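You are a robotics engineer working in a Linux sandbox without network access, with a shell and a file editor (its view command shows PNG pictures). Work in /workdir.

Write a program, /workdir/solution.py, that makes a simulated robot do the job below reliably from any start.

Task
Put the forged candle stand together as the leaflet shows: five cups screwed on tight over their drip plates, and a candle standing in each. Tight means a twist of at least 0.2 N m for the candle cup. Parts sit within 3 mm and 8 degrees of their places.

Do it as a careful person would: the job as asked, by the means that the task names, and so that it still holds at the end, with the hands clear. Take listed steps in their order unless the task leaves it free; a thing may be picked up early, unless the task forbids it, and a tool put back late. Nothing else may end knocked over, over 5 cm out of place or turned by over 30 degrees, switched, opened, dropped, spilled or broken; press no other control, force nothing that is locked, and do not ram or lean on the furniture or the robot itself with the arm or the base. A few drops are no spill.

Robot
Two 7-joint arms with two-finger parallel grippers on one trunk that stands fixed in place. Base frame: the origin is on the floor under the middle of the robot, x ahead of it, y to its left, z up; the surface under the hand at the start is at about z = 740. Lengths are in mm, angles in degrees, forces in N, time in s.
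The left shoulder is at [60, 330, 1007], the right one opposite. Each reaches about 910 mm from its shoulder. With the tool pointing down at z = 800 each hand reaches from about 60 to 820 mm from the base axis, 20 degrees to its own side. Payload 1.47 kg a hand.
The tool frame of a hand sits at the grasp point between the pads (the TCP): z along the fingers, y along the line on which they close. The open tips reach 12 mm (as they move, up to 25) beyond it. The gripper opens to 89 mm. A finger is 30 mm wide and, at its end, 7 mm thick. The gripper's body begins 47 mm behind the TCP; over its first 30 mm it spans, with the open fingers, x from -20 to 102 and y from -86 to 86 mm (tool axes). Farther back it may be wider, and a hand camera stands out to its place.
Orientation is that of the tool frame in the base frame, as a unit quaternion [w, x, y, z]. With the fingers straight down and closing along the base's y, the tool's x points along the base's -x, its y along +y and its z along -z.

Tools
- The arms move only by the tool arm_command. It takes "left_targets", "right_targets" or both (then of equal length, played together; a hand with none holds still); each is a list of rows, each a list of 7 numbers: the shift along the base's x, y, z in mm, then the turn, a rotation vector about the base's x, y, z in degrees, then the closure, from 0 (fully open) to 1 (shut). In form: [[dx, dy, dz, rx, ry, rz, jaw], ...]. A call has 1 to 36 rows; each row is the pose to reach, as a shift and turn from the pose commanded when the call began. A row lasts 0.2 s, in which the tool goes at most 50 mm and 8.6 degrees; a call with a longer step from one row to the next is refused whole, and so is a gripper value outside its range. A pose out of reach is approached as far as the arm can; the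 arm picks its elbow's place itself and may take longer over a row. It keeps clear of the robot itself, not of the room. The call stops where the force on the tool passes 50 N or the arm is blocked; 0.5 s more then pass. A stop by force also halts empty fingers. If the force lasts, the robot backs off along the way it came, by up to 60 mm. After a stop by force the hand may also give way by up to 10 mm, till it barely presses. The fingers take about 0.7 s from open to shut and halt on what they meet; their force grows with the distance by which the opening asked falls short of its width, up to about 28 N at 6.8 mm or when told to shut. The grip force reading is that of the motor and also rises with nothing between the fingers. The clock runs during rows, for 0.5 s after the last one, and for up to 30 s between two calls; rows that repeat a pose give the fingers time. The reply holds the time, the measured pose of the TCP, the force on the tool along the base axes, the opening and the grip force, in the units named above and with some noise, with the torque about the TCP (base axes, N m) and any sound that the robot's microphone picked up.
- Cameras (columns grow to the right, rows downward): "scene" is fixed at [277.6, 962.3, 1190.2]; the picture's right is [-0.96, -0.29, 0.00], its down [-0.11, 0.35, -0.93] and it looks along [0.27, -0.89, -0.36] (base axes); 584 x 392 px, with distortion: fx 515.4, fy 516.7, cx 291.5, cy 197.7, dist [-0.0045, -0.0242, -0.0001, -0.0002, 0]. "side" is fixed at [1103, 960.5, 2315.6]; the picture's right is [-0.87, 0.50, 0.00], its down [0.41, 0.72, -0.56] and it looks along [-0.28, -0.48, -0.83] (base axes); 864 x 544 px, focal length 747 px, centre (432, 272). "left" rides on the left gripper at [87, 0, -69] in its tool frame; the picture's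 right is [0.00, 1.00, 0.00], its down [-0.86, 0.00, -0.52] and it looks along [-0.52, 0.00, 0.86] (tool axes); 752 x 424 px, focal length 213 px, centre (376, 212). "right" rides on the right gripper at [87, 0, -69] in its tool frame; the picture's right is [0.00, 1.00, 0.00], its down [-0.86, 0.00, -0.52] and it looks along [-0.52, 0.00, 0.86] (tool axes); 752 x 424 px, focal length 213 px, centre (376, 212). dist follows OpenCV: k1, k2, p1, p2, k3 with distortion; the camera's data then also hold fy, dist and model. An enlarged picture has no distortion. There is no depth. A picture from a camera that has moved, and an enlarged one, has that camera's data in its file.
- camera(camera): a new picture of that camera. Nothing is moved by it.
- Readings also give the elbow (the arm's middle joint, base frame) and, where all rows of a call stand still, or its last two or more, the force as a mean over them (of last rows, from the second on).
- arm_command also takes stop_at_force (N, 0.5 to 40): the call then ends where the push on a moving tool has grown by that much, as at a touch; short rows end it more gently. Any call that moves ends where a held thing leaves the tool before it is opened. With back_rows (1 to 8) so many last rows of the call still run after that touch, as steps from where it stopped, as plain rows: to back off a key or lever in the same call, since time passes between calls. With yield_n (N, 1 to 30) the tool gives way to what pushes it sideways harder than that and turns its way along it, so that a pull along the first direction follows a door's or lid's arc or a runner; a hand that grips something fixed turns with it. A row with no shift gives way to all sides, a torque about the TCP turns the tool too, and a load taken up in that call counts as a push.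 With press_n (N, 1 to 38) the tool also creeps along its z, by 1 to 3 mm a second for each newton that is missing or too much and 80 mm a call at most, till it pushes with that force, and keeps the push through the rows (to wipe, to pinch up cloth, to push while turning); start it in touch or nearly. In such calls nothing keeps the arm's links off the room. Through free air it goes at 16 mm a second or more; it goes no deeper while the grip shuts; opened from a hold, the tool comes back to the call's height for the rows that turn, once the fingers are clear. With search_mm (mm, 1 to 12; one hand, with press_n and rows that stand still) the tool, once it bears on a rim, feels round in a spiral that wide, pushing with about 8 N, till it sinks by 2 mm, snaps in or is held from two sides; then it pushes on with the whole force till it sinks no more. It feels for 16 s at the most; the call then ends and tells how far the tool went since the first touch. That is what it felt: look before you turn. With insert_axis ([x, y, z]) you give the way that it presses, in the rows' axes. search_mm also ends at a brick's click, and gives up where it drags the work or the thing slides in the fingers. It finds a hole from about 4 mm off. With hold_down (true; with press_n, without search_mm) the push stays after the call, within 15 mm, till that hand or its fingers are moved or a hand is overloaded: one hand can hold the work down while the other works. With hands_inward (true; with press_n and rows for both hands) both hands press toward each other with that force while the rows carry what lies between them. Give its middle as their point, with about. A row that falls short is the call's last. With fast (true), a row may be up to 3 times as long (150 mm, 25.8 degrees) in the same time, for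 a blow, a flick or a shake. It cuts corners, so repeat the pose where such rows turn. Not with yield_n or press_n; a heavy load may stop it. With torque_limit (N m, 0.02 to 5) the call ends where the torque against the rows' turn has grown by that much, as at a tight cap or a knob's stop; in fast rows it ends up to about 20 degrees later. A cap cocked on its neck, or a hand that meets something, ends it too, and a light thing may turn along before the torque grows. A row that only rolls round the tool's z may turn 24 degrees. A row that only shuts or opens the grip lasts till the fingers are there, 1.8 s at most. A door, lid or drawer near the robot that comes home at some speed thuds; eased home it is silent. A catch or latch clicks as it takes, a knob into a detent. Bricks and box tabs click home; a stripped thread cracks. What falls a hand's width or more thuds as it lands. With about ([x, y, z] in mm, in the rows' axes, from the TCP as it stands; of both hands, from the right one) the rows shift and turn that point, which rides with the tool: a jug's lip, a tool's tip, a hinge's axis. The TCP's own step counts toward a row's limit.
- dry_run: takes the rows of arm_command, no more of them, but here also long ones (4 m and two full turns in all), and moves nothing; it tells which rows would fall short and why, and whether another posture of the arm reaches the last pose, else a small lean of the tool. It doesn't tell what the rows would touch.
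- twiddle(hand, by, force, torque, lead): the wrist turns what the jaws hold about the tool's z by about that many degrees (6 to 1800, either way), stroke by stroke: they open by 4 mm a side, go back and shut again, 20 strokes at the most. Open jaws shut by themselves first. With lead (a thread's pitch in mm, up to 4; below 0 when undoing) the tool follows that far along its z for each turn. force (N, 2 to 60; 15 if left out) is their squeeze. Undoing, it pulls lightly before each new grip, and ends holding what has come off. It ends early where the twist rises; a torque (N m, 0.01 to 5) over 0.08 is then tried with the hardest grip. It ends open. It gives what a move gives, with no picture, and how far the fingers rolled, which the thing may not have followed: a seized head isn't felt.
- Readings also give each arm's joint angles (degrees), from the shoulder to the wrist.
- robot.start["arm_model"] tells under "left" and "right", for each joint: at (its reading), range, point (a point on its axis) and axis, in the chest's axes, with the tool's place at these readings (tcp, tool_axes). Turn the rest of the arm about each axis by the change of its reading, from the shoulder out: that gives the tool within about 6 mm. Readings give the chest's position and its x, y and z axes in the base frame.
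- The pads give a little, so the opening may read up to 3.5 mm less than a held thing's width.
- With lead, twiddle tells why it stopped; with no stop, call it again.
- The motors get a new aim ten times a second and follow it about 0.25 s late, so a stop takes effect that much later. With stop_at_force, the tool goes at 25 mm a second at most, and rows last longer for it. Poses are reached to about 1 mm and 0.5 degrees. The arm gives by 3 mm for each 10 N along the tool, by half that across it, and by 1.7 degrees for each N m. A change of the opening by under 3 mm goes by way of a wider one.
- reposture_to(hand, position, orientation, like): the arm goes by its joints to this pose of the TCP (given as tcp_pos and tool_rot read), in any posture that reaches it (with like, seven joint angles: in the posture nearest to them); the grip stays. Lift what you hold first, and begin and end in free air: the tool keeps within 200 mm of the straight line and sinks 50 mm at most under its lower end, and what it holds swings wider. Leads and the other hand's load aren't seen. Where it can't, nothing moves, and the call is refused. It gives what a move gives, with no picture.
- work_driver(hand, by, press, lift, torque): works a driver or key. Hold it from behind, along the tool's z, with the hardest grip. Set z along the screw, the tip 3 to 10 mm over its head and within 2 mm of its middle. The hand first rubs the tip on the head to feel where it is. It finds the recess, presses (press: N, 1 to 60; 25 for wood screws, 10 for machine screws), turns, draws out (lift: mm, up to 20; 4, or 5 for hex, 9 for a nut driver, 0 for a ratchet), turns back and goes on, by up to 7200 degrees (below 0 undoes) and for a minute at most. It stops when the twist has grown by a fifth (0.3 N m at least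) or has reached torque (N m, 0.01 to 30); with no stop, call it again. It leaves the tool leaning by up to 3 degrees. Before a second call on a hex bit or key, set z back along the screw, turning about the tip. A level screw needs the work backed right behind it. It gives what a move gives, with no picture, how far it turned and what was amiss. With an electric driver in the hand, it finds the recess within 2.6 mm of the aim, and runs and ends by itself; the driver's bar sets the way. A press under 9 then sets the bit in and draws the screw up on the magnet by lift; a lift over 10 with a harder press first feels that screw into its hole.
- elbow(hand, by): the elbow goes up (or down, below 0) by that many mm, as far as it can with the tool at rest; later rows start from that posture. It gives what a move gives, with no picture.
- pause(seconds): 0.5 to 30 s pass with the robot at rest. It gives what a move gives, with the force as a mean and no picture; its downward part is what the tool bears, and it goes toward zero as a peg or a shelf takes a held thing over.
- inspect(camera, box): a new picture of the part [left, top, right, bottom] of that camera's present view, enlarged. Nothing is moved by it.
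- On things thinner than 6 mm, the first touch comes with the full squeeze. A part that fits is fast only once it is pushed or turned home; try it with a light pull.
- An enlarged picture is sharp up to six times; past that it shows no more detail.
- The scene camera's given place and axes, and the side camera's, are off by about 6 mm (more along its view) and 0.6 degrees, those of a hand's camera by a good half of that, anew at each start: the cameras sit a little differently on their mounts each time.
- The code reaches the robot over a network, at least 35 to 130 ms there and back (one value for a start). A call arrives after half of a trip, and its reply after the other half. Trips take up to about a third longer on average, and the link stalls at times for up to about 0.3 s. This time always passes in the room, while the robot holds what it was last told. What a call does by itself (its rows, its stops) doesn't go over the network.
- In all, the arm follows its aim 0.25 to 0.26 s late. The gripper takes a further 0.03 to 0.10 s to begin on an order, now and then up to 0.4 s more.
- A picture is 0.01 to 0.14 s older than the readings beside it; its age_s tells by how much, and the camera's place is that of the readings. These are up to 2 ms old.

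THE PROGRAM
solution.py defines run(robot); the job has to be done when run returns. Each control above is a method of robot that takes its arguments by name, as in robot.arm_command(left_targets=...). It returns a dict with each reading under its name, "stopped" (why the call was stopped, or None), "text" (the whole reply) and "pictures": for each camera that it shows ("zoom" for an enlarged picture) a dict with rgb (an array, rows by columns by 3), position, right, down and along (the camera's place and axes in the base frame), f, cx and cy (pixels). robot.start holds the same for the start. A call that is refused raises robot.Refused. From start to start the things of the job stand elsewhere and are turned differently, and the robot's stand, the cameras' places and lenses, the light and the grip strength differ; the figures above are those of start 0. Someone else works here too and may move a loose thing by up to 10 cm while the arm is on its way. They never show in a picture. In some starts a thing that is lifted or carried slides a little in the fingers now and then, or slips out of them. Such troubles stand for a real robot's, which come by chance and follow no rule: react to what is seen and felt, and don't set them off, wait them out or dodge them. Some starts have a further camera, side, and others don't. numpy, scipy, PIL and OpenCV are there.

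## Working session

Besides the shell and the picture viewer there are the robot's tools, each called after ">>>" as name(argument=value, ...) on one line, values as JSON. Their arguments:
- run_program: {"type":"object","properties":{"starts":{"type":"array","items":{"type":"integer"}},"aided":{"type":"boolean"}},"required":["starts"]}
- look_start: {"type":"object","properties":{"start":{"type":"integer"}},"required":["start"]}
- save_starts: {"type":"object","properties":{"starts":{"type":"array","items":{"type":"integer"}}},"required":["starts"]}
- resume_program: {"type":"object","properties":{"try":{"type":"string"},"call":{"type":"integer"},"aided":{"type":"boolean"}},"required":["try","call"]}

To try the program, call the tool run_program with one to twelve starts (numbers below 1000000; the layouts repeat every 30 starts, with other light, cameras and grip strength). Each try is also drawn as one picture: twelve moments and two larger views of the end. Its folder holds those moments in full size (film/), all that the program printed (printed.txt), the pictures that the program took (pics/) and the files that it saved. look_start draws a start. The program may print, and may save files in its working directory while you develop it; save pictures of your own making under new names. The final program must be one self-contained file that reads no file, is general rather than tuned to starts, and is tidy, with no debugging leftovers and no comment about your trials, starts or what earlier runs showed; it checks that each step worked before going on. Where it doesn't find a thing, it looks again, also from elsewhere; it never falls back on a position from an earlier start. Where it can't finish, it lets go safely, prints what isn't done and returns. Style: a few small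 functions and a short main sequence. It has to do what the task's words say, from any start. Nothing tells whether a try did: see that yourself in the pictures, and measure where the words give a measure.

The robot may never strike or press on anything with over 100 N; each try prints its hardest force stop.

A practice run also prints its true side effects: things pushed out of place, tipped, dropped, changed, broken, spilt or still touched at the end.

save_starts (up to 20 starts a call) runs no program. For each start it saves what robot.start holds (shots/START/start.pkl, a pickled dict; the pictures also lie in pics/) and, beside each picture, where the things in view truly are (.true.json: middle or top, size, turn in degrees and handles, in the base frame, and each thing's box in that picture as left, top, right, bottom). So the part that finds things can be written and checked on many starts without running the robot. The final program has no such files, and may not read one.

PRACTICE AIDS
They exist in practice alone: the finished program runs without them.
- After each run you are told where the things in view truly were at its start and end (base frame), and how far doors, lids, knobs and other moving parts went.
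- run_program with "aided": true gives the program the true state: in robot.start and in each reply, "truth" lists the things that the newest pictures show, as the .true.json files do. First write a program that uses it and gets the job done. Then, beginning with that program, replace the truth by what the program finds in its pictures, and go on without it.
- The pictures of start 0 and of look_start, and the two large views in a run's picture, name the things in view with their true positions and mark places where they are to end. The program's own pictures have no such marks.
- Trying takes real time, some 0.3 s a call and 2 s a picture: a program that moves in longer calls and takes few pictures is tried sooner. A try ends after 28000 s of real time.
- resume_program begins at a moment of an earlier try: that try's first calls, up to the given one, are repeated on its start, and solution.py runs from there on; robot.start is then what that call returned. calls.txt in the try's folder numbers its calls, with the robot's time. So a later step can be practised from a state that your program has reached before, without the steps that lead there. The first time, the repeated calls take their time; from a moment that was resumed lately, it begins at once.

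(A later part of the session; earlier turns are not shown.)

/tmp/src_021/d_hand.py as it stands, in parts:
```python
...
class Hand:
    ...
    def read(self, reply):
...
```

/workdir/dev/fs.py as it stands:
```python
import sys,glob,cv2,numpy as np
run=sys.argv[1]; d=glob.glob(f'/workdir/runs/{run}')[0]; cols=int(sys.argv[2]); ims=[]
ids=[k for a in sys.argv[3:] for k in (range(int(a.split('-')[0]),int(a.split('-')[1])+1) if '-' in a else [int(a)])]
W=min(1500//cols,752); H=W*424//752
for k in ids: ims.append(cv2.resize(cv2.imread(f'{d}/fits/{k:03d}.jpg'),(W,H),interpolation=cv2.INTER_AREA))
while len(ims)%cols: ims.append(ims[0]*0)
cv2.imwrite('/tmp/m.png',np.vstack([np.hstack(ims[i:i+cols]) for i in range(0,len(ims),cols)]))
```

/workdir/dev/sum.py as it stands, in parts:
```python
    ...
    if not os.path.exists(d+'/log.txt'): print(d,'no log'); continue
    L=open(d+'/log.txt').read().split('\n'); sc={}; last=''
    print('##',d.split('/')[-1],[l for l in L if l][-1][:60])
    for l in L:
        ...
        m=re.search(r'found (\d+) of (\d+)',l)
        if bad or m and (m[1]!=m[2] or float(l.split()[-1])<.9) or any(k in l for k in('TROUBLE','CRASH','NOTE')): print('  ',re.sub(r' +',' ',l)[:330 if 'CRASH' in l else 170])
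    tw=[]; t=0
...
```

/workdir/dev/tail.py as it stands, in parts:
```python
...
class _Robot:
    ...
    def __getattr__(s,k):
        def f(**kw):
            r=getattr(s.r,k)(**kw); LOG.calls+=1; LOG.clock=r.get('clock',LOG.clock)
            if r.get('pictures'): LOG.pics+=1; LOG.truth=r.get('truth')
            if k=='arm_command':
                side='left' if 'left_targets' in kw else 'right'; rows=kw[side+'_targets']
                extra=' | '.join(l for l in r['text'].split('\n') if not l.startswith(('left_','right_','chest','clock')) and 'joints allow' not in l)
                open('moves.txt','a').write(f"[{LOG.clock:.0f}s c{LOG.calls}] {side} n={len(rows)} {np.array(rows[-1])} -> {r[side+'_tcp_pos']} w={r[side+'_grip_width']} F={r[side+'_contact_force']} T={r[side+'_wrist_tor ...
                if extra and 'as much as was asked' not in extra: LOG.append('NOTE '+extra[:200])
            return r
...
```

```bash
cd /workdir; python3 dev/sum.py 025
```

```text
## 025_start1 [658s c304] end cpu 141 rss 292
   [279s c142] NOTE stopped in row 7 (left hand): the held thing left the tool; the commanded pose is now the measured one
   [279s c142] TROUBLE the collar left the fingers
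   [380s c185] TROUBLE the collar is not where it was
   [472s c224] TROUBLE the collar is not where it was
   [563s c262] TROUBLE the collar is not where it was
   [650s c300] TROUBLE the collar is not where it was
   low: look_ 0.82#0 sight 0.24#22coll check 0.86#14long line_ 1.12#9slee confi 0.04#19coll turns
## 025_start2 [1168s c465] end cpu 111 rss 288
   [954s c349] lower candle: entry 21.5 end -2.0 left 4.2 miss [ 0.6 -1.3 4.2 0. -0.2 -0.1] F [0.3 0.7 0.6]
   [963s c355] TROUBLE the candle does not sit on its place
   low: look_ 0.82#3foot sight 0.72#23spin check 0.65#20shor line_ 0.38#29plat confi 0.34#82cand turns 1092 1081 1102 1105 1081
## 025_start3 [1578s c617] end cpu 178 rss 299
   [415s c238] NOTE stopped in row 2 (right hand): the held thing left the tool; the commanded pose is now the measured one
   [415s c238] TROUBLE the plate left the fingers
   [528s c292] TROUBLE the plate has moved in the fingers
   [827s c393] TROUBLE the cup does not get tight
   low: look_ 0.82#6foot sight 0.52#47plat check 0.29#48plat line_ 0.66#27spin confi 0.12#49plat turns 202? 2? 2? 2? 924 1091 1110 1101 1105
## 025_start4 [1085s c416] end cpu 82 rss 289
   [211s c113] lower short arm: entry 73 end 4.1 left 50.5 miss [-0.3 0.4 50.5 0.8 0. 0.2] F [-0.9 4.1 -0.1]
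   [299s c168] lower plate: entry 10 end -2.0 left 5.7 miss [ 1.9 0.1 5.7 -0. -0.2 0.2] F [ 0.8 -0.3 1.1]
   low: look_ 0.98#3foot sight 0.72#8long check 0.62#17shor line_ 0.58#28plat confi 0.58#7slee turns 1233 1095 1052 1105 1144
## 025_start5 [1311s c535] end cpu 126 rss 312
   [72s c36] NOTE stops so far: 1, the hardest at 50 N | stopped in row 11 (right hand): the force on the tool passed its limit at 50 N (the readings are from after the stop
   [72s c36] TROUBLE stopped in row 11 (right hand): the force on the tool passed its limit at 50 N (the readings are from after the stop); the commanded pose is now the mea
   [73s c37] NOTE stops so far: 1, the hardest at 50 N
   [79s c39] NOTE stops so far: 1, the hardest at 50 N
   [85s c41] NOTE stops so far: 1, the hardest at 50 N
   [89s c43] NOTE stops so far: 1, the hardest at 50 N
   [93s c45] NOTE stops so far: 1, the hardest at 50 N
   [96s c47] NOTE stops so far: 1, the hardest at 50 N
   [99s c49] NOTE stops so far: 1, the hardest at 50 N
   [102s c51] NOTE stops so far: 1, the hardest at 50 N
   [104s c53] NOTE stops so far: 1, the hardest at 50 N
   [108s c55] NOTE stops so far: 1, the hardest at 50 N
   [111s c56] NOTE stops so far: 1, the hardest at 50 N
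   [114s c58] NOTE stops so far: 1, the hardest at 50 N
   [119s c60] NOTE stops so far: 1, the hardest at 50 N
   [122s c62] NOTE stops so far: 1, the hardest at 50 N
   [125s c64] NOTE stops so far: 1, the hardest at 50 N
   [128s c66] NOTE stops so far: 1, the hardest at 50 N
   [130s c68] NOTE stops so far: 1, the hardest at 50 N
   [138s c70] NOTE stops so far: 1, the hardest at 50 N
   [158s c72] NOTE stops so far: 1, the hardest at 50 N
   [163s c73] NOTE stops so far: 1, the hardest at 50 N
   [164s c74] NOTE stops so far: 1, the hardest at 50 N
   [165s c76] NOTE stops so far: 1, the hardest at 50 N
   [167s c77] NOTE stops so far: 1, the hardest at 50 N
   [168s c78] NOTE stops so far: 1, the hardest at 50 N
   [170s c79] NOTE stops so far: 1, the hardest at 50 N
   [173s c80] NOTE stops so far: 1, the hardest at 50 N
   [174s c81] NOTE stops so far: 1, the hardest at 50 N
   [176s c83] NOTE stops so far: 1, the hardest at 50 N
   [177s c84] NOTE stops so far: 1, the hardest at 50 N
   [182s c85] NOTE stops so far: 1, the hardest at 50 N
   [186s c86] NOTE stops so far: 1, the hardest at 50 N
   [188s c87] NOTE stops so far: 1, the hardest at 50 N
   [188s c89] NOTE stops so far: 1, the hardest at 50 N
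   [191s c90] NOTE stops so far: 1, the hardest at 50 N
   [192s c91] NOTE stops so far: 1, the hardest at 50 N
   [198s c92] NOTE stops so far: 1, the hardest at 50 N
   [198s c93] NOTE stops so far: 1, the hardest at 50 N
   [200s c94] NOTE stops so far: 1, the hardest at 50 N
   [201s c95] NOTE stops so far: 1, the hardest at 50 N
   [205s c97] NOTE stops so far: 1, the hardest at 50 N
   [210s c99] NOTE stops so far: 1, the hardest at 50 N
   [215s c100] NOTE stops so far: 1, the hardest at 50 N
   [216s c101] NOTE stops so far: 1, the hardest at 50 N
   [217s c103] NOTE stops so far: 1, the hardest at 50 N
   [219s c104] NOTE stops so far: 1, the hardest at 50 N
   [220s c105] NOTE stops so far: 1, the hardest at 50 N
   [222s c106] NOTE stops so far: 1, the hardest at 50 N
   [225s c107] NOTE stops so far: 1, the hardest at 50 N
   [226s c109] NOTE stops so far: 1, the hardest at 50 N
   [227s c110] NOTE stops so far: 1, the hardest at 50 N
   [232s c111] NOTE stops so far: 1, the hardest at 50 N
   [233s c112] NOTE stops so far: 1, the hardest at 50 N
   [234s c113] NOTE stops so far: 1, the hardest at 50 N
   [237s c114] NOTE stops so far: 1, the hardest at 50 N
   [245s c116] NOTE stops so far: 1, the hardest at 50 N
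   [246s c117] NOTE stops so far: 1, the hardest at 50 N
   [248s c119] NOTE stops so far: 1, the hardest at 50 N
   [250s c120] NOTE stops so far: 1, the hardest at 50 N
   [252s c121] NOTE stops so far: 1, the hardest at 50 N
   [254s c122] NOTE stops so far: 1, the hardest at 50 N
   [255s c123] NOTE stops so far: 1, the hardest at 50 N
   [257s c124] NOTE stops so far: 1, the hardest at 50 N
   [260s c126] NOTE stops so far: 1, the hardest at 50 N
   [261s c127] NOTE stops so far: 1, the hardest at 50 N
   [262s c129] NOTE stops so far: 1, the hardest at 50 N
   [265s c130] NOTE stops so far: 1, the hardest at 50 N
   [266s c131] NOTE stops so far: 1, the hardest at 50 N
   [267s c132] NOTE stops so far: 1, the hardest at 50 N
   [270s c133] NOTE stops so far: 1, the hardest at 50 N | stopped in row 11 (left hand): the held thing left the tool; the commanded pose is now the measured one
   [270s c133] TROUBLE the long arm left the fingers
   [271s c134] NOTE stops so far: 1, the hardest at 50 N
   [276s c135] NOTE stops so far: 1, the hardest at 50 N
   [283s c138] NOTE stops so far: 1, the hardest at 50 N
   [286s c140] NOTE stops so far: 1, the hardest at 50 N
   [291s c142] NOTE stops so far: 1, the hardest at 50 N
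   [294s c144] NOTE stops so far: 1, the hardest at 50 N
   [297s c146] NOTE stops so far: 1, the hardest at 50 N
   [300s c148] NOTE stops so far: 1, the hardest at 50 N
   [302s c150] NOTE stops so far: 1, the hardest at 50 N
   [306s c152] NOTE stops so far: 1, the hardest at 50 N
   [309s c153] NOTE stops so far: 1, the hardest at 50 N
   [310s c154] NOTE stops so far: 1, the hardest at 50 N
   [314s c156] NOTE stops so far: 1, the hardest at 50 N
   [318s c158] NOTE stops so far: 1, the hardest at 50 N
   [321s c160] NOTE stops so far: 1, the hardest at 50 N
   [324s c162] NOTE stops so far: 1, the hardest at 50 N
   [327s c164] NOTE stops so far: 1, the hardest at 50 N
   [329s c166] NOTE stops so far: 1, the hardest at 50 N
   [338s c168] NOTE stops so far: 1, the hardest at 50 N
   [343s c170] NOTE stops so far: 1, the hardest at 50 N
   [344s c171] NOTE stops so far: 1, the hardest at 50 N
   [349s c173] NOTE stops so far: 1, the hardest at 50 N
   [365s c175] NOTE stops so far: 1, the hardest at 50 N
   [367s c176] NOTE stops so far: 1, the hardest at 50 N
   [372s c177] NOTE stops so far: 1, the hardest at 50 N
   [373s c178] NOTE stops so far: 1, the hardest at 50 N
   [374s c180] NOTE stops so far: 1, the hardest at 50 N
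   [376s c181] NOTE stops so far: 1, the hardest at 50 N
   [378s c182] NOTE stops so far: 1, the hardest at 50 N
   [379s c183] NOTE stops so far: 1, the hardest at 50 N
   [382s c184] NOTE stops so far: 1, the hardest at 50 N
   [384s c186] NOTE stops so far: 1, the hardest at 50 N
   [384s c187] NOTE stops so far: 1, the hardest at 50 N
   [388s c188] NOTE stops so far: 1, the hardest at 50 N
   [389s c189] NOTE stops so far: 1, the hardest at 50 N
   [390s c190] NOTE stops so far: 1, the hardest at 50 N
   [392s c191] NOTE stops so far: 1, the hardest at 50 N
   [399s c193] NOTE stops so far: 1, the hardest at 50 N
   [400s c194] NOTE stops so far: 1, the hardest at 50 N
   [401s c196] NOTE stops so far: 1, the hardest at 50 N
   [403s c197] NOTE stops so far: 1, the hardest at 50 N
   [405s c198] NOTE stops so far: 1, the hardest at 50 N
   [406s c199] NOTE stops so far: 1, the hardest at 50 N
   [410s c200] NOTE stops so far: 1, the hardest at 50 N
   [411s c202] NOTE stops so far: 1, the hardest at 50 N
   [412s c203] NOTE stops so far: 1, the hardest at 50 N
   [416s c204] NOTE stops so far: 1, the hardest at 50 N
   [417s c205] NOTE stops so far: 1, the hardest at 50 N
   [418s c206] NOTE stops so far: 1, the hardest at 50 N
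   [420s c207] NOTE stops so far: 1, the hardest at 50 N
   [426s c209] NOTE stops so far: 1, the hardest at 50 N
   [427s c210] NOTE stops so far: 1, the hardest at 50 N
   [428s c211] NOTE stops so far: 1, the hardest at 50 N
   [430s c213] NOTE stops so far: 1, the hardest at 50 N
   [432s c214] NOTE stops so far: 1, the hardest at 50 N
   [433s c215] NOTE stops so far: 1, the hardest at 50 N
   [434s c216] NOTE stops so far: 1, the hardest at 50 N
   [439s c217] NOTE stops so far: 1, the hardest at 50 N
   [441s c219] NOTE stops so far: 1, the hardest at 50 N
   [442s c220] NOTE stops so far: 1, the hardest at 50 N
   [445s c221] NOTE stops so far: 1, the hardest at 50 N
   [447s c222] NOTE stops so far: 1, the hardest at 50 N
   [448s c223] NOTE stops so far: 1, the hardest at 50 N
   [450s c224] NOTE stops so far: 1, the hardest at 50 N
   [456s c226] NOTE stops so far: 1, the hardest at 50 N
   [457s c227] NOTE stops so far: 1, the hardest at 50 N
   [458s c229] NOTE stops so far: 1, the hardest at 50 N
   [460s c230] NOTE stops so far: 1, the hardest at 50 N
   [461s c231] NOTE stops so far: 1, the hardest at 50 N
   [462s c232] NOTE stops so far: 1, the hardest at 50 N
   [467s c233] NOTE stops so far: 1, the hardest at 50 N
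   [469s c235] NOTE stops so far: 1, the hardest at 50 N
   [469s c236] NOTE stops so far: 1, the hardest at 50 N
   [472s c237] NOTE stops so far: 1, the hardest at 50 N
   [473s c238] NOTE stops so far: 1, the hardest at 50 N
   [474s c239] NOTE stops so far: 1, the hardest at 50 N
   [476s c240] NOTE stops so far: 1, the hardest at 50 N
   [482s c242] NOTE stops so far: 1, the hardest at 50 N
   [486s c243] NOTE stops so far: 1, the hardest at 50 N
   [487s c244] NOTE stops so far: 1, the hardest at 50 N
   [488s c246] NOTE stops so far: 1, the hardest at 50 N
   [491s c247] NOTE stops so far: 1, the hardest at 50 N
   [492s c248] NOTE stops so far: 1, the hardest at 50 N
   [493s c249] NOTE stops so far: 1, the hardest at 50 N
   [497s c250] NOTE stops so far: 1, the hardest at 50 N
   [498s c252] NOTE stops so far: 1, the hardest at 50 N
   [499s c253] NOTE stops so far: 1, the hardest at 50 N
   [501s c255] NOTE stops so far: 1, the hardest at 50 N
   [502s c256] NOTE stops so far: 1, the hardest at 50 N
   [504s c257] NOTE stops so far: 1, the hardest at 50 N
   [508s c259] NOTE stops so far: 1, the hardest at 50 N
   [509s c260] NOTE stops so far: 1, the hardest at 50 N
   [510s c262] NOTE stops so far: 1, the hardest at 50 N
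   [512s c263] NOTE stops so far: 1, the hardest at 50 N
   [514s c264] NOTE stops so far: 1, the hardest at 50 N
   [515s c265] NOTE stops so far: 1, the hardest at 50 N
   [518s c266] NOTE stops so far: 1, the hardest at 50 N
   [520s c268] NOTE stops so far: 1, the hardest at 50 N
   [521s c269] NOTE stops so far: 1, the hardest at 50 N
   [522s c270] lower plate: entry 10 end -2.0 left 5.0 miss [ 0.5 0.7 5. 0. -0.2 0. ] F [-0.7 0. 0.2]
   [523s c271] NOTE stops so far: 1, the hardest at 50 N
   [524s c272] NOTE stops so far: 1, the hardest at 50 N
   [525s c274] NOTE stops so far: 1, the hardest at 50 N
   [526s c275] NOTE stops so far: 1, the hardest at 50 N
   [527s c276] NOTE stops so far: 1, the hardest at 50 N
   [528s c277] NOTE stops so far: 1, the hardest at 50 N
   [529s c278] NOTE stops so far: 1, the hardest at 50 N
   [531s c279] NOTE stops so far: 1, the hardest at 50 N
   [536s c281] NOTE stops so far: 1, the hardest at 50 N
   [536s c282] NOTE stops so far: 1, the hardest at 50 N
   [538s c284] NOTE stops so far: 1, the hardest at 50 N
   [540s c285] NOTE stops so far: 1, the hardest at 50 N
   [542s c286] NOTE stops so far: 1, the hardest at 50 N
   [543s c287] NOTE stops so far: 1, the hardest at 50 N
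   [547s c288] NOTE stops so far: 1, the hardest at 50 N
   [548s c290] NOTE stops so far: 1, the hardest at 50 N
   [549s c291] NOTE stops so far: 1, the hardest at 50 N
   [550s c292] NOTE stops so far: 1, the hardest at 50 N
   [551s c293] NOTE stops so far: 1, the hardest at 50 N
   [552s c294] NOTE stops so far: 1, the hardest at 50 N
   [554s c295] NOTE stops so far: 1, the hardest at 50 N
   [560s c297] NOTE stops so far: 1, the hardest at 50 N
   [561s c298] NOTE stops so far: 1, the hardest at 50 N
   [562s c299] NOTE stops so far: 1, the hardest at 50 N
   [563s c301] NOTE stops so far: 1, the hardest at 50 N
   [566s c302] NOTE stops so far: 1, the hardest at 50 N
   [567s c303] NOTE stops so far: 1, the hardest at 50 N
   [568s c304] NOTE stops so far: 1, the hardest at 50 N
   [571s c305] NOTE stops so far: 1, the hardest at 50 N
   [573s c307] NOTE stops so far: 1, the hardest at 50 N
   [573s c308] NOTE stops so far: 1, the hardest at 50 N
   [574s c309] NOTE stops so far: 1, the hardest at 50 N
   [576s c310] NOTE stops so far: 1, the hardest at 50 N
   [577s c311] NOTE stops so far: 1, the hardest at 50 N
   [579s c312] NOTE stops so far: 1, the hardest at 50 N
   [583s c314] NOTE stops so far: 1, the hardest at 50 N
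   [584s c315] NOTE stops so far: 1, the hardest at 50 N
   [585s c317] NOTE stops so far: 1, the hardest at 50 N
   [587s c318] NOTE stops so far: 1, the hardest at 50 N
   [589s c319] NOTE stops so far: 1, the hardest at 50 N
   [590s c320] NOTE stops so far: 1, the hardest at 50 N
   [597s c321] NOTE stops so far: 1, the hardest at 50 N
   [600s c322] NOTE stops so far: 1, the hardest at 50 N
   [601s c324] NOTE stops so far: 1, the hardest at 50 N
   [602s c325] NOTE stops so far: 1, the hardest at 50 N
   [603s c326] NOTE stops so far: 1, the hardest at 50 N
   [604s c327] NOTE stops so far: 1, the hardest at 50 N
   [605s c328] NOTE stops so far: 1, the hardest at 50 N
   [608s c329] NOTE stops so far: 1, the hardest at 50 N
   [612s c331] NOTE stops so far: 1, the hardest at 50 N
   [613s c332] NOTE stops so far: 1, the hardest at 50 N
   [614s c334] NOTE stops so far: 1, the hardest at 50 N
   [616s c335] NOTE stops so far: 1, the hardest at 50 N
   [618s c336] NOTE stops so far: 1, the hardest at 50 N
   [619s c337] NOTE stops so far: 1, the hardest at 50 N
   [622s c338] NOTE stops so far: 1, the hardest at 50 N
   [624s c340] NOTE stops so far: 1, the hardest at 50 N
   [624s c341] NOTE stops so far: 1, the hardest at 50 N
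   [710s c345] NOTE stops so far: 1, the hardest at 50 N
   [711s c346] NOTE stops so far: 1, the hardest at 50 N
   [713s c347] NOTE stops so far: 1, the hardest at 50 N
   [717s c349] NOTE stops so far: 1, the hardest at 50 N
   [718s c350] NOTE stops so far: 1, the hardest at 50 N
   [719s c352] NOTE stops so far: 1, the hardest at 50 N
   [721s c353] NOTE stops so far: 1, the hardest at 50 N
   [722s c354] NOTE stops so far: 1, the hardest at 50 N
   [724s c355] NOTE stops so far: 1, the hardest at 50 N
   [727s c356] NOTE stops so far: 1, the hardest at 50 N
   [728s c358] NOTE stops so far: 1, the hardest at 50 N
   [729s c359] NOTE stops so far: 1, the hardest at 50 N
   [815s c363] NOTE stops so far: 1, the hardest at 50 N
   [816s c364] NOTE stops so far: 1, the hardest at 50 N
   [818s c365] NOTE stops so far: 1, the hardest at 50 N
   [823s c367] NOTE stops so far: 1, the hardest at 50 N
   [824s c368] NOTE stops so far: 1, the hardest at 50 N
   [825s c370] NOTE stops so far: 1, the hardest at 50 N
   [827s c371] NOTE stops so far: 1, the hardest at 50 N
   [828s c372] NOTE stops so far: 1, the hardest at 50 N
   [829s c373] NOTE stops so far: 1, the hardest at 50 N
   [833s c374] NOTE stops so far: 1, the hardest at 50 N
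   [834s c376] NOTE stops so far: 1, the hardest at 50 N
   [835s c377] NOTE stops so far: 1, the hardest at 50 N
   [907s c380] NOTE stops so far: 1, the hardest at 50 N
   [908s c381] NOTE stops so far: 1, the hardest at 50 N
   [910s c382] NOTE stops so far: 1, the hardest at 50 N
   [914s c384] NOTE stops so far: 1, the hardest at 50 N
   [916s c385] NOTE stops so far: 1, the hardest at 50 N
   [917s c387] NOTE stops so far: 1, the hardest at 50 N
   [919s c388] NOTE stops so far: 1, the hardest at 50 N
   [920s c389] NOTE stops so far: 1, the hardest at 50 N
   [921s c390] NOTE stops so far: 1, the hardest at 50 N
   [924s c391] NOTE stops so far: 1, the hardest at 50 N
   [926s c393] NOTE stops so far: 1, the hardest at 50 N
   [927s c394] NOTE stops so far: 1, the hardest at 50 N
   [1012s c398] NOTE stops so far: 1, the hardest at 50 N
   [1012s c399] NOTE stops so far: 1, the hardest at 50 N
   [1014s c400] NOTE stops so far: 1, the hardest at 50 N
   [1024s c402] NOTE stops so far: 1, the hardest at 50 N
   [1025s c403] NOTE stops so far: 1, the hardest at 50 N
   [1026s c405] NOTE stops so far: 1, the hardest at 50 N
   [1029s c406] NOTE stops so far: 1, the hardest at 50 N
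   [1030s c407] NOTE stops so far: 1, the hardest at 50 N
   [1031s c408] NOTE stops so far: 1, the hardest at 50 N
   [1034s c409] NOTE stops so far: 1, the hardest at 50 N
   [1034s c410] NOTE stops so far: 1, the hardest at 50 N
   [1038s c412] NOTE stops so far: 1, the hardest at 50 N
   [1039s c413] NOTE stops so far: 1, the hardest at 50 N
   [1042s c414] NOTE stops so far: 1, the hardest at 50 N
   [1043s c415] NOTE stops so far: 1, the hardest at 50 N
   [1044s c417] NOTE stops so far: 1, the hardest at 50 N
   [1046s c418] NOTE stops so far: 1, the hardest at 50 N
   [1047s c419] NOTE stops so far: 1, the hardest at 50 N
   [1048s c420] NOTE stops so far: 1, the hardest at 50 N
   [1051s c421] NOTE stops so far: 1, the hardest at 50 N
   [1052s c423] NOTE stops so far: 1, the hardest at 50 N
   [1053s c424] NOTE stops so far: 1, the hardest at 50 N
   [1140s c428] NOTE stops so far: 1, the hardest at 50 N
   [1141s c429] NOTE stops so far: 1, the hardest at 50 N
   [1143s c430] NOTE stops so far: 1, the hardest at 50 N
   [1149s c432] NOTE stops so far: 1, the hardest at 50 N
   [1152s c433] NOTE stops so far: 1, the hardest at 50 N
   [1154s c434] NOTE stops so far: 1, the hardest at 50 N
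   [1155s c436] NOTE stops so far: 1, the hardest at 50 N
   [1157s c437] NOTE stops so far: 1, the hardest at 50 N
   [1158s c438] NOTE stops so far: 1, the hardest at 50 N
   [1160s c439] NOTE stops so far: 1, the hardest at 50 N
   [1163s c440] NOTE stops so far: 1, the hardest at 50 N
   [1164s c442] NOTE stops so far: 1, the hardest at 50 N
   [1165s c443] NOTE stops so far: 1, the hardest at 50 N
   [1168s c445] NOTE stops so far: 1, the hardest at 50 N
   [1169s c446] NOTE stops so far: 1, the hardest at 50 N
   [1170s c447] NOTE stops so far: 1, the hardest at 50 N
   [1175s c449] NOTE stops so far: 1, the hardest at 50 N
   [1177s c450] NOTE stops so far: 1, the hardest at 50 N
   [1178s c452] NOTE stops so far: 1, the hardest at 50 N
   [1180s c453] NOTE stops so far: 1, the hardest at 50 N
   [1181s c454] NOTE stops so far: 1, the hardest at 50 N
   [1182s c455] NOTE stops so far: 1, the hardest at 50 N
   [1188s c456] NOTE stops so far: 1, the hardest at 50 N
   [1190s c457] NOTE stops so far: 1, the hardest at 50 N
   [1191s c459] NOTE stops so far: 1, the hardest at 50 N
   [1192s c460] NOTE stops so far: 1, the hardest at 50 N
   [1195s c462] NOTE stops so far: 1, the hardest at 50 N
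   [1196s c463] NOTE stops so far: 1, the hardest at 50 N
   [1199s c464] NOTE stops so far: 1, the hardest at 50 N
   [1205s c466] NOTE stops so far: 1, the hardest at 50 N
   [1206s c467] NOTE stops so far: 1, the hardest at 50 N
   [1207s c469] NOTE stops so far: 1, the hardest at 50 N
   [1209s c470] NOTE stops so far: 1, the hardest at 50 N
   [1211s c471] NOTE stops so far: 1, the hardest at 50 N
   [1212s c472] NOTE stops so far: 1, the hardest at 50 N
   [1218s c473] NOTE stops so far: 1, the hardest at 50 N
   [1219s c474] NOTE stops so far: 1, the hardest at 50 N
   [1220s c476] NOTE stops so far: 1, the hardest at 50 N
   [1221s c477] NOTE stops so far: 1, the hardest at 50 N
   [1222s c478] lower candle: entry 21.5 end -2.0 left 15.6 miss [ 0.3 0.4 15.6 0.1 0.3 0. ] F [-0.4 0.9 0.2]
   [1223s c479] NOTE stops so far: 1, the hardest at 50 N
   [1224s c480] NOTE stops so far: 1, the hardest at 50 N
   [1225s c482] NOTE stops so far: 1, the hardest at 50 N
   [1226s c483] NOTE stops so far: 1, the hardest at 50 N
   [1229s c485] NOTE stops so far: 1, the hardest at 50 N
   [1230s c486] NOTE stops so far: 1, the hardest at 50 N
   [1232s c487] NOTE stops so far: 1, the hardest at 50 N
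   [1238s c489] NOTE stops so far: 1, the hardest at 50 N
   [1239s c490] NOTE stops so far: 1, the hardest at 50 N
   [1240s c491] NOTE stops so far: 1, the hardest at 50 N
   [1241s c493] NOTE stops so far: 1, the hardest at 50 N
   [1244s c494] NOTE stops so far: 1, the hardest at 50 N
   [1245s c495] NOTE stops so far: 1, the hardest at 50 N
   [1246s c496] NOTE stops so far: 1, the hardest at 50 N
   [1250s c497] NOTE stops so far: 1, the hardest at 50 N
   [1251s c499] NOTE stops so far: 1, the hardest at 50 N
   [1252s c500] NOTE stops so far: 1, the hardest at 50 N
   [1254s c502] NOTE stops so far: 1, the hardest at 50 N
   [1256s c503] NOTE stops so far: 1, the hardest at 50 N
   [1258s c504] NOTE stops so far: 1, the hardest at 50 N
   [1264s c506] NOTE stops so far: 1, the hardest at 50 N
   [1265s c507] NOTE stops so far: 1, the hardest at 50 N
   [1266s c509] NOTE stops so far: 1, the hardest at 50 N
   [1268s c510] NOTE stops so far: 1, the hardest at 50 N
   [1269s c511] NOTE stops so far: 1, the hardest at 50 N
   [1270s c512] NOTE stops so far: 1, the hardest at 50 N
   [1275s c513] NOTE stops so far: 1, the hardest at 50 N
   [1276s c515] NOTE stops so far: 1, the hardest at 50 N
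   [1277s c516] NOTE stops so far: 1, the hardest at 50 N
   [1278s c517] NOTE stops so far: 1, the hardest at 50 N
   [1279s c518] NOTE stops so far: 1, the hardest at 50 N
   [1280s c519] NOTE stops so far: 1, the hardest at 50 N
   [1282s c520] NOTE stops so far: 1, the hardest at 50 N
   [1285s c522] NOTE stops so far: 1, the hardest at 50 N
   [1291s c524] NOTE stops so far: 1, the hardest at 50 N
   [1295s c526] NOTE stops so far: 1, the hardest at 50 N
   [1299s c528] NOTE stops so far: 1, the hardest at 50 N
   [1302s c530] NOTE stops so far: 1, the hardest at 50 N
   [1304s c532] NOTE stops so far: 1, the hardest at 50 N
   [1309s c533] NOTE stops so far: 1, the hardest at 50 N
   low: look_ 0.70#0 sight 0.67#15long check 0.63#16long line_ 0.65#29spin confi 0.06#13long turns 1101 1136 1086 1105 1115
## 025_start6 [1163s c440] end cpu 91 rss 284
   [397s c218] lower plate: entry 10 end -2.0 left 3.6 miss [-0.7 -0.2 3.6 0.2 -0.4 0.2] F [-0.7 0.9 -0.9]
   [756s c304] lower cup: entry 8.5 end -2.0 left 8.0 miss [ 0.8 0.2 8. 0. -0.1 0. ] F [-0.8 0.8 0.8]
   [911s c329] lower cup: entry 8.5 end -2.0 left 7.6 miss [ 0.6 0.9 7.6 0.3 -0.1 -0.1] F [ 0.6 1. -0.6]
   low: look_ 0.81#5foot sight 0.72#18shor check 0.62#19shor line_ 0.62#16coll confi 0.63#21shor turns 1135 1074 1121 1423 1041
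```

```bash
cd /workdir && sed -i "s/if not l.startswith(('left_','right_','chest','clock'))/if not l.startswith(('left_','right_','chest','clock','stops so far'))/" dev/tail.py && python3 - <<'E'
s=open('/workdir/dev/sum.py').read()
s=s.replace("L=open(d+'/log.txt').read().split('\\n');","L=[l for l in open(d+'/log.txt').read().replace('stops so far: 1, the hardest at 50 N','').split('\\n') if not l.endswith('NOTE ') and 'held thing left' not in l]; shown=0;")
s=s.replace("for k in('TROUBLE','CRASH','NOTE')): print(","for k in('TROUBLE','CRASH','NOTE')) and (shown:=shown+1)<14: print(")
open('/workdir/dev/sum.py','w').write(s)
E
sed -i '/NOTE stops so far: 1, the hardest at 50 N$/d' runs/025_start5/log.txt; head -12 runs/025_start5/log.txt | cut -c1-200; grep -E "c(33|34|35|36|37)\]" runs/025_start5/moves.txt | cut -c1-260
```

```text
[0s c0] free_hands  cpu 1
[62s c35] stand 0.96
[72s c36] NOTE stops so far: 1, the hardest at 50 N | stopped in row 11 (right hand): the force on the tool passed its limit at 50 N (the readings are from after the stop); the commanded pose is now t
[72s c36] TROUBLE stopped in row 11 (right hand): the force on the tool passed its limit at 50 N (the readings are from after the stop); the commanded pose is now the measured one
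[72s c36] free_hands  cpu 10
[130s c69] stand 0.81
[138s c71]   fit#0 look_down_post 0.70 at [608.2 -71.6 740. ] moved [ 0.3 -0.1  0.   0.   0.   0. ]
[138s c71]   turned 1.06 yaw -28.0
[138s c71] found 20 of 20 lacking {} lowest candle [526 378 745] 3 1.03; candle [526 430 745] 1 1.04; short arm [676 259 740] 0 1.12
[138s c71] bring_foot_in  cpu 29
[138s c71] take sleeve left [502.  -44.1 808.5] yaw -45 tilt 0
[164s c75]   fit#1 sight 0.80 at [503.  -43.9 740. ] moved [0.9 0.2 0.  0.  0.  0. ]
[62s c34] right n=7 [-119.9  119.5   -0.2   -0.     0.   -30.     0.9] -> [360.4, -119.7, 1019.5] w=9.7 F=[0.0, -0.9, 0.2] T=[0.0, -0.03, 0.03] q=[-26 -59  56 138  28  68  42] 
[72s c36] right n=11 [240.3  77.5 -66.9  -0.   26.1  59.    0.9] -> [597.7, -51.0, 958.1] w=10.4 F=[-3.4, -5.9, 1.1] T=[-0.15, -0.02, -0.11] q=[-115  -38  126   80   31   77  -20] stops so far: 1, the hardest at 50 N | stopped in row 11 (right hand): the force
[73s c37] right n=3 [ 0.   0.  40.   0.   0.   0.   0.9] -> [596.2, -49.7, 997.9] w=9.5 F=[-0.6, 1.0, -0.3] T=[0.06, -0.02, 0.02] q=[-116  -37  125   75   30   83  -19] stops so far: 1, the hardest at 50 N
```

View /workdir/runs/025_start5/film.png

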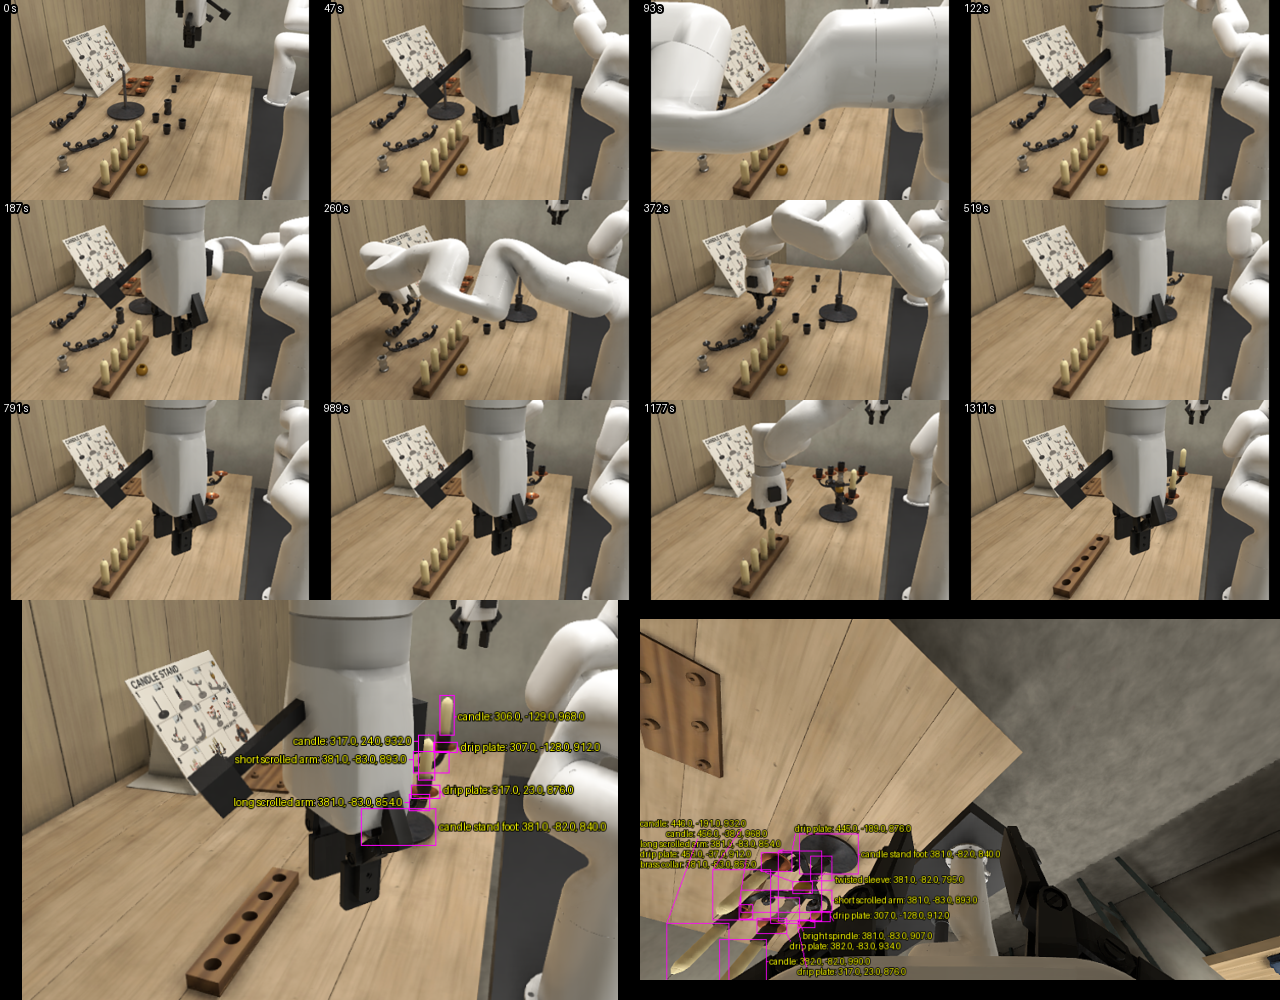

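```bash
cd /workdir && grep -A14 "mount collar" runs/025_start1/log.txt | head -22 | cut -c1-190; grep -E "c(13[89]|14[0-2])\]" runs/025_start1/moves.txt | cut -c1-200; python3 dev/fs.py 025_start1 2 17 20 22 23
```

```text
[265s c134] mount collar cpu 42
[265s c134] take collar left [603.3 324.6 767.2] yaw 0 tilt 0
[271s c137]   fit#17 sight 0.96 at [603.3 324.8 740. ] moved [0.  0.2 0.  0.  0.  0. ]
[279s c142] NOTE stopped in row 7 (left hand): the held thing left the tool; the commanded pose is now the measured one
[279s c142] TROUBLE the collar left the fingers
[279s c142] free_hands  cpu 43
[337s c176] stand 0.65
[356s c179]   fit#18 confirm 0.14 at [419.3  -2.4 839.4] moved [-0.4 -0.1 -2.6  0.   0.   0. ]
[356s c179] confirm collar: score 0.14 off [-0.4 -0.1 -2.6  0.   0.   0. ]
[360s c181]   fit#19 confirm 0.04 at [419.9  -2.4 839.4] moved [ 0.3 -0.2 -2.6  0.   0.   0. ]
[360s c181] confirm collar: score 0.04 off [ 0.3 -0.2 -2.6  0.   0.   0. ]
[360s c181] found 18 of 18 lacking {} lowest candle [402 382 745] 3 0.82; candle [451 285 745] 2 0.94; candle [427 335 745] 1 1.00
[360s c181] mount collar cpu 69
[360s c181] take collar left [635.1 317.2 767.2] yaw 0 tilt 0
[380s c185]   fit#20 sight 0.32 at [633.7 318.5 740. ] moved [-1.5  1.3  0.   0.   0.   0. ]
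[380s c185] TROUBLE the collar is not where it was
[380s c185] free_hands  cpu 70
[441s c220] stand 0.67
[441s c220] found 18 of 18 lacking {} lowest candle [395 375 745] 3 0.66; candle [450 285 745] 1 0.94; collar [635 317 740] 0 0.99
[441s c220] mount collar cpu 93
[441s c220] take collar left [635.3 316.8 767.2] yaw 0 tilt 0
[472s c224]   fit#21 sight 0.33 at [633.9 318.7 740. ] moved [-1.3  1.9  0.   0.   0.   0. ]
[272s c138] left n=1 [  0.5  -0.1 -19.2   0.   -0.1   0.    0.4] -> [604.7, 324.4, 808.3] w=53.6 F=[-0.8, 0.4, 0.8] T=[-0.05, 0.02, -0.03] q=[-18  27  20 110 -13  45   9] 
[274s c139] left n=2 [ -0.4  -0.  -40.3   0.    0.   -0.1   0.4] -> [603.1, 324.2, 767.5] w=53.6 F=[-0.6, 0.1, 0.0] T=[-0.02, 0.02, 0.03] q=[-16  32  18 111 -15  40  11] 
[276s c140] left n=1 [0. 0. 0. 0. 0. 0. 1.] -> [603.3, 324.6, 767.5] w=33.3 F=[0.7, 1.2, 0.4] T=[0.06, 0.0, 0.0] q=[-16  32  18 111 -15  40  11] 
[277s c141] left n=3 [-0.2 -0.1 35.2  0.  -0.   0.1  1. ] -> [602.7, 324.4, 802.8] w=33.3 F=[0.7, -0.1, -1.2] T=[0.0, -0.01, 0.0] q=[-17  28  19 110 -13  44  10] 
[279s c142] left n=14 [-183.7 -327.1  193.9    0.    -0.   -42.7    1. ] -> [539.8, 209.6, 890.4] w=0.1 F=[0.4, -2.9, -0.2] T=[0.24, -0.01, 0.01] q=[-13  11  28 119  -6  52   4] stopped in row 7 (left
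```

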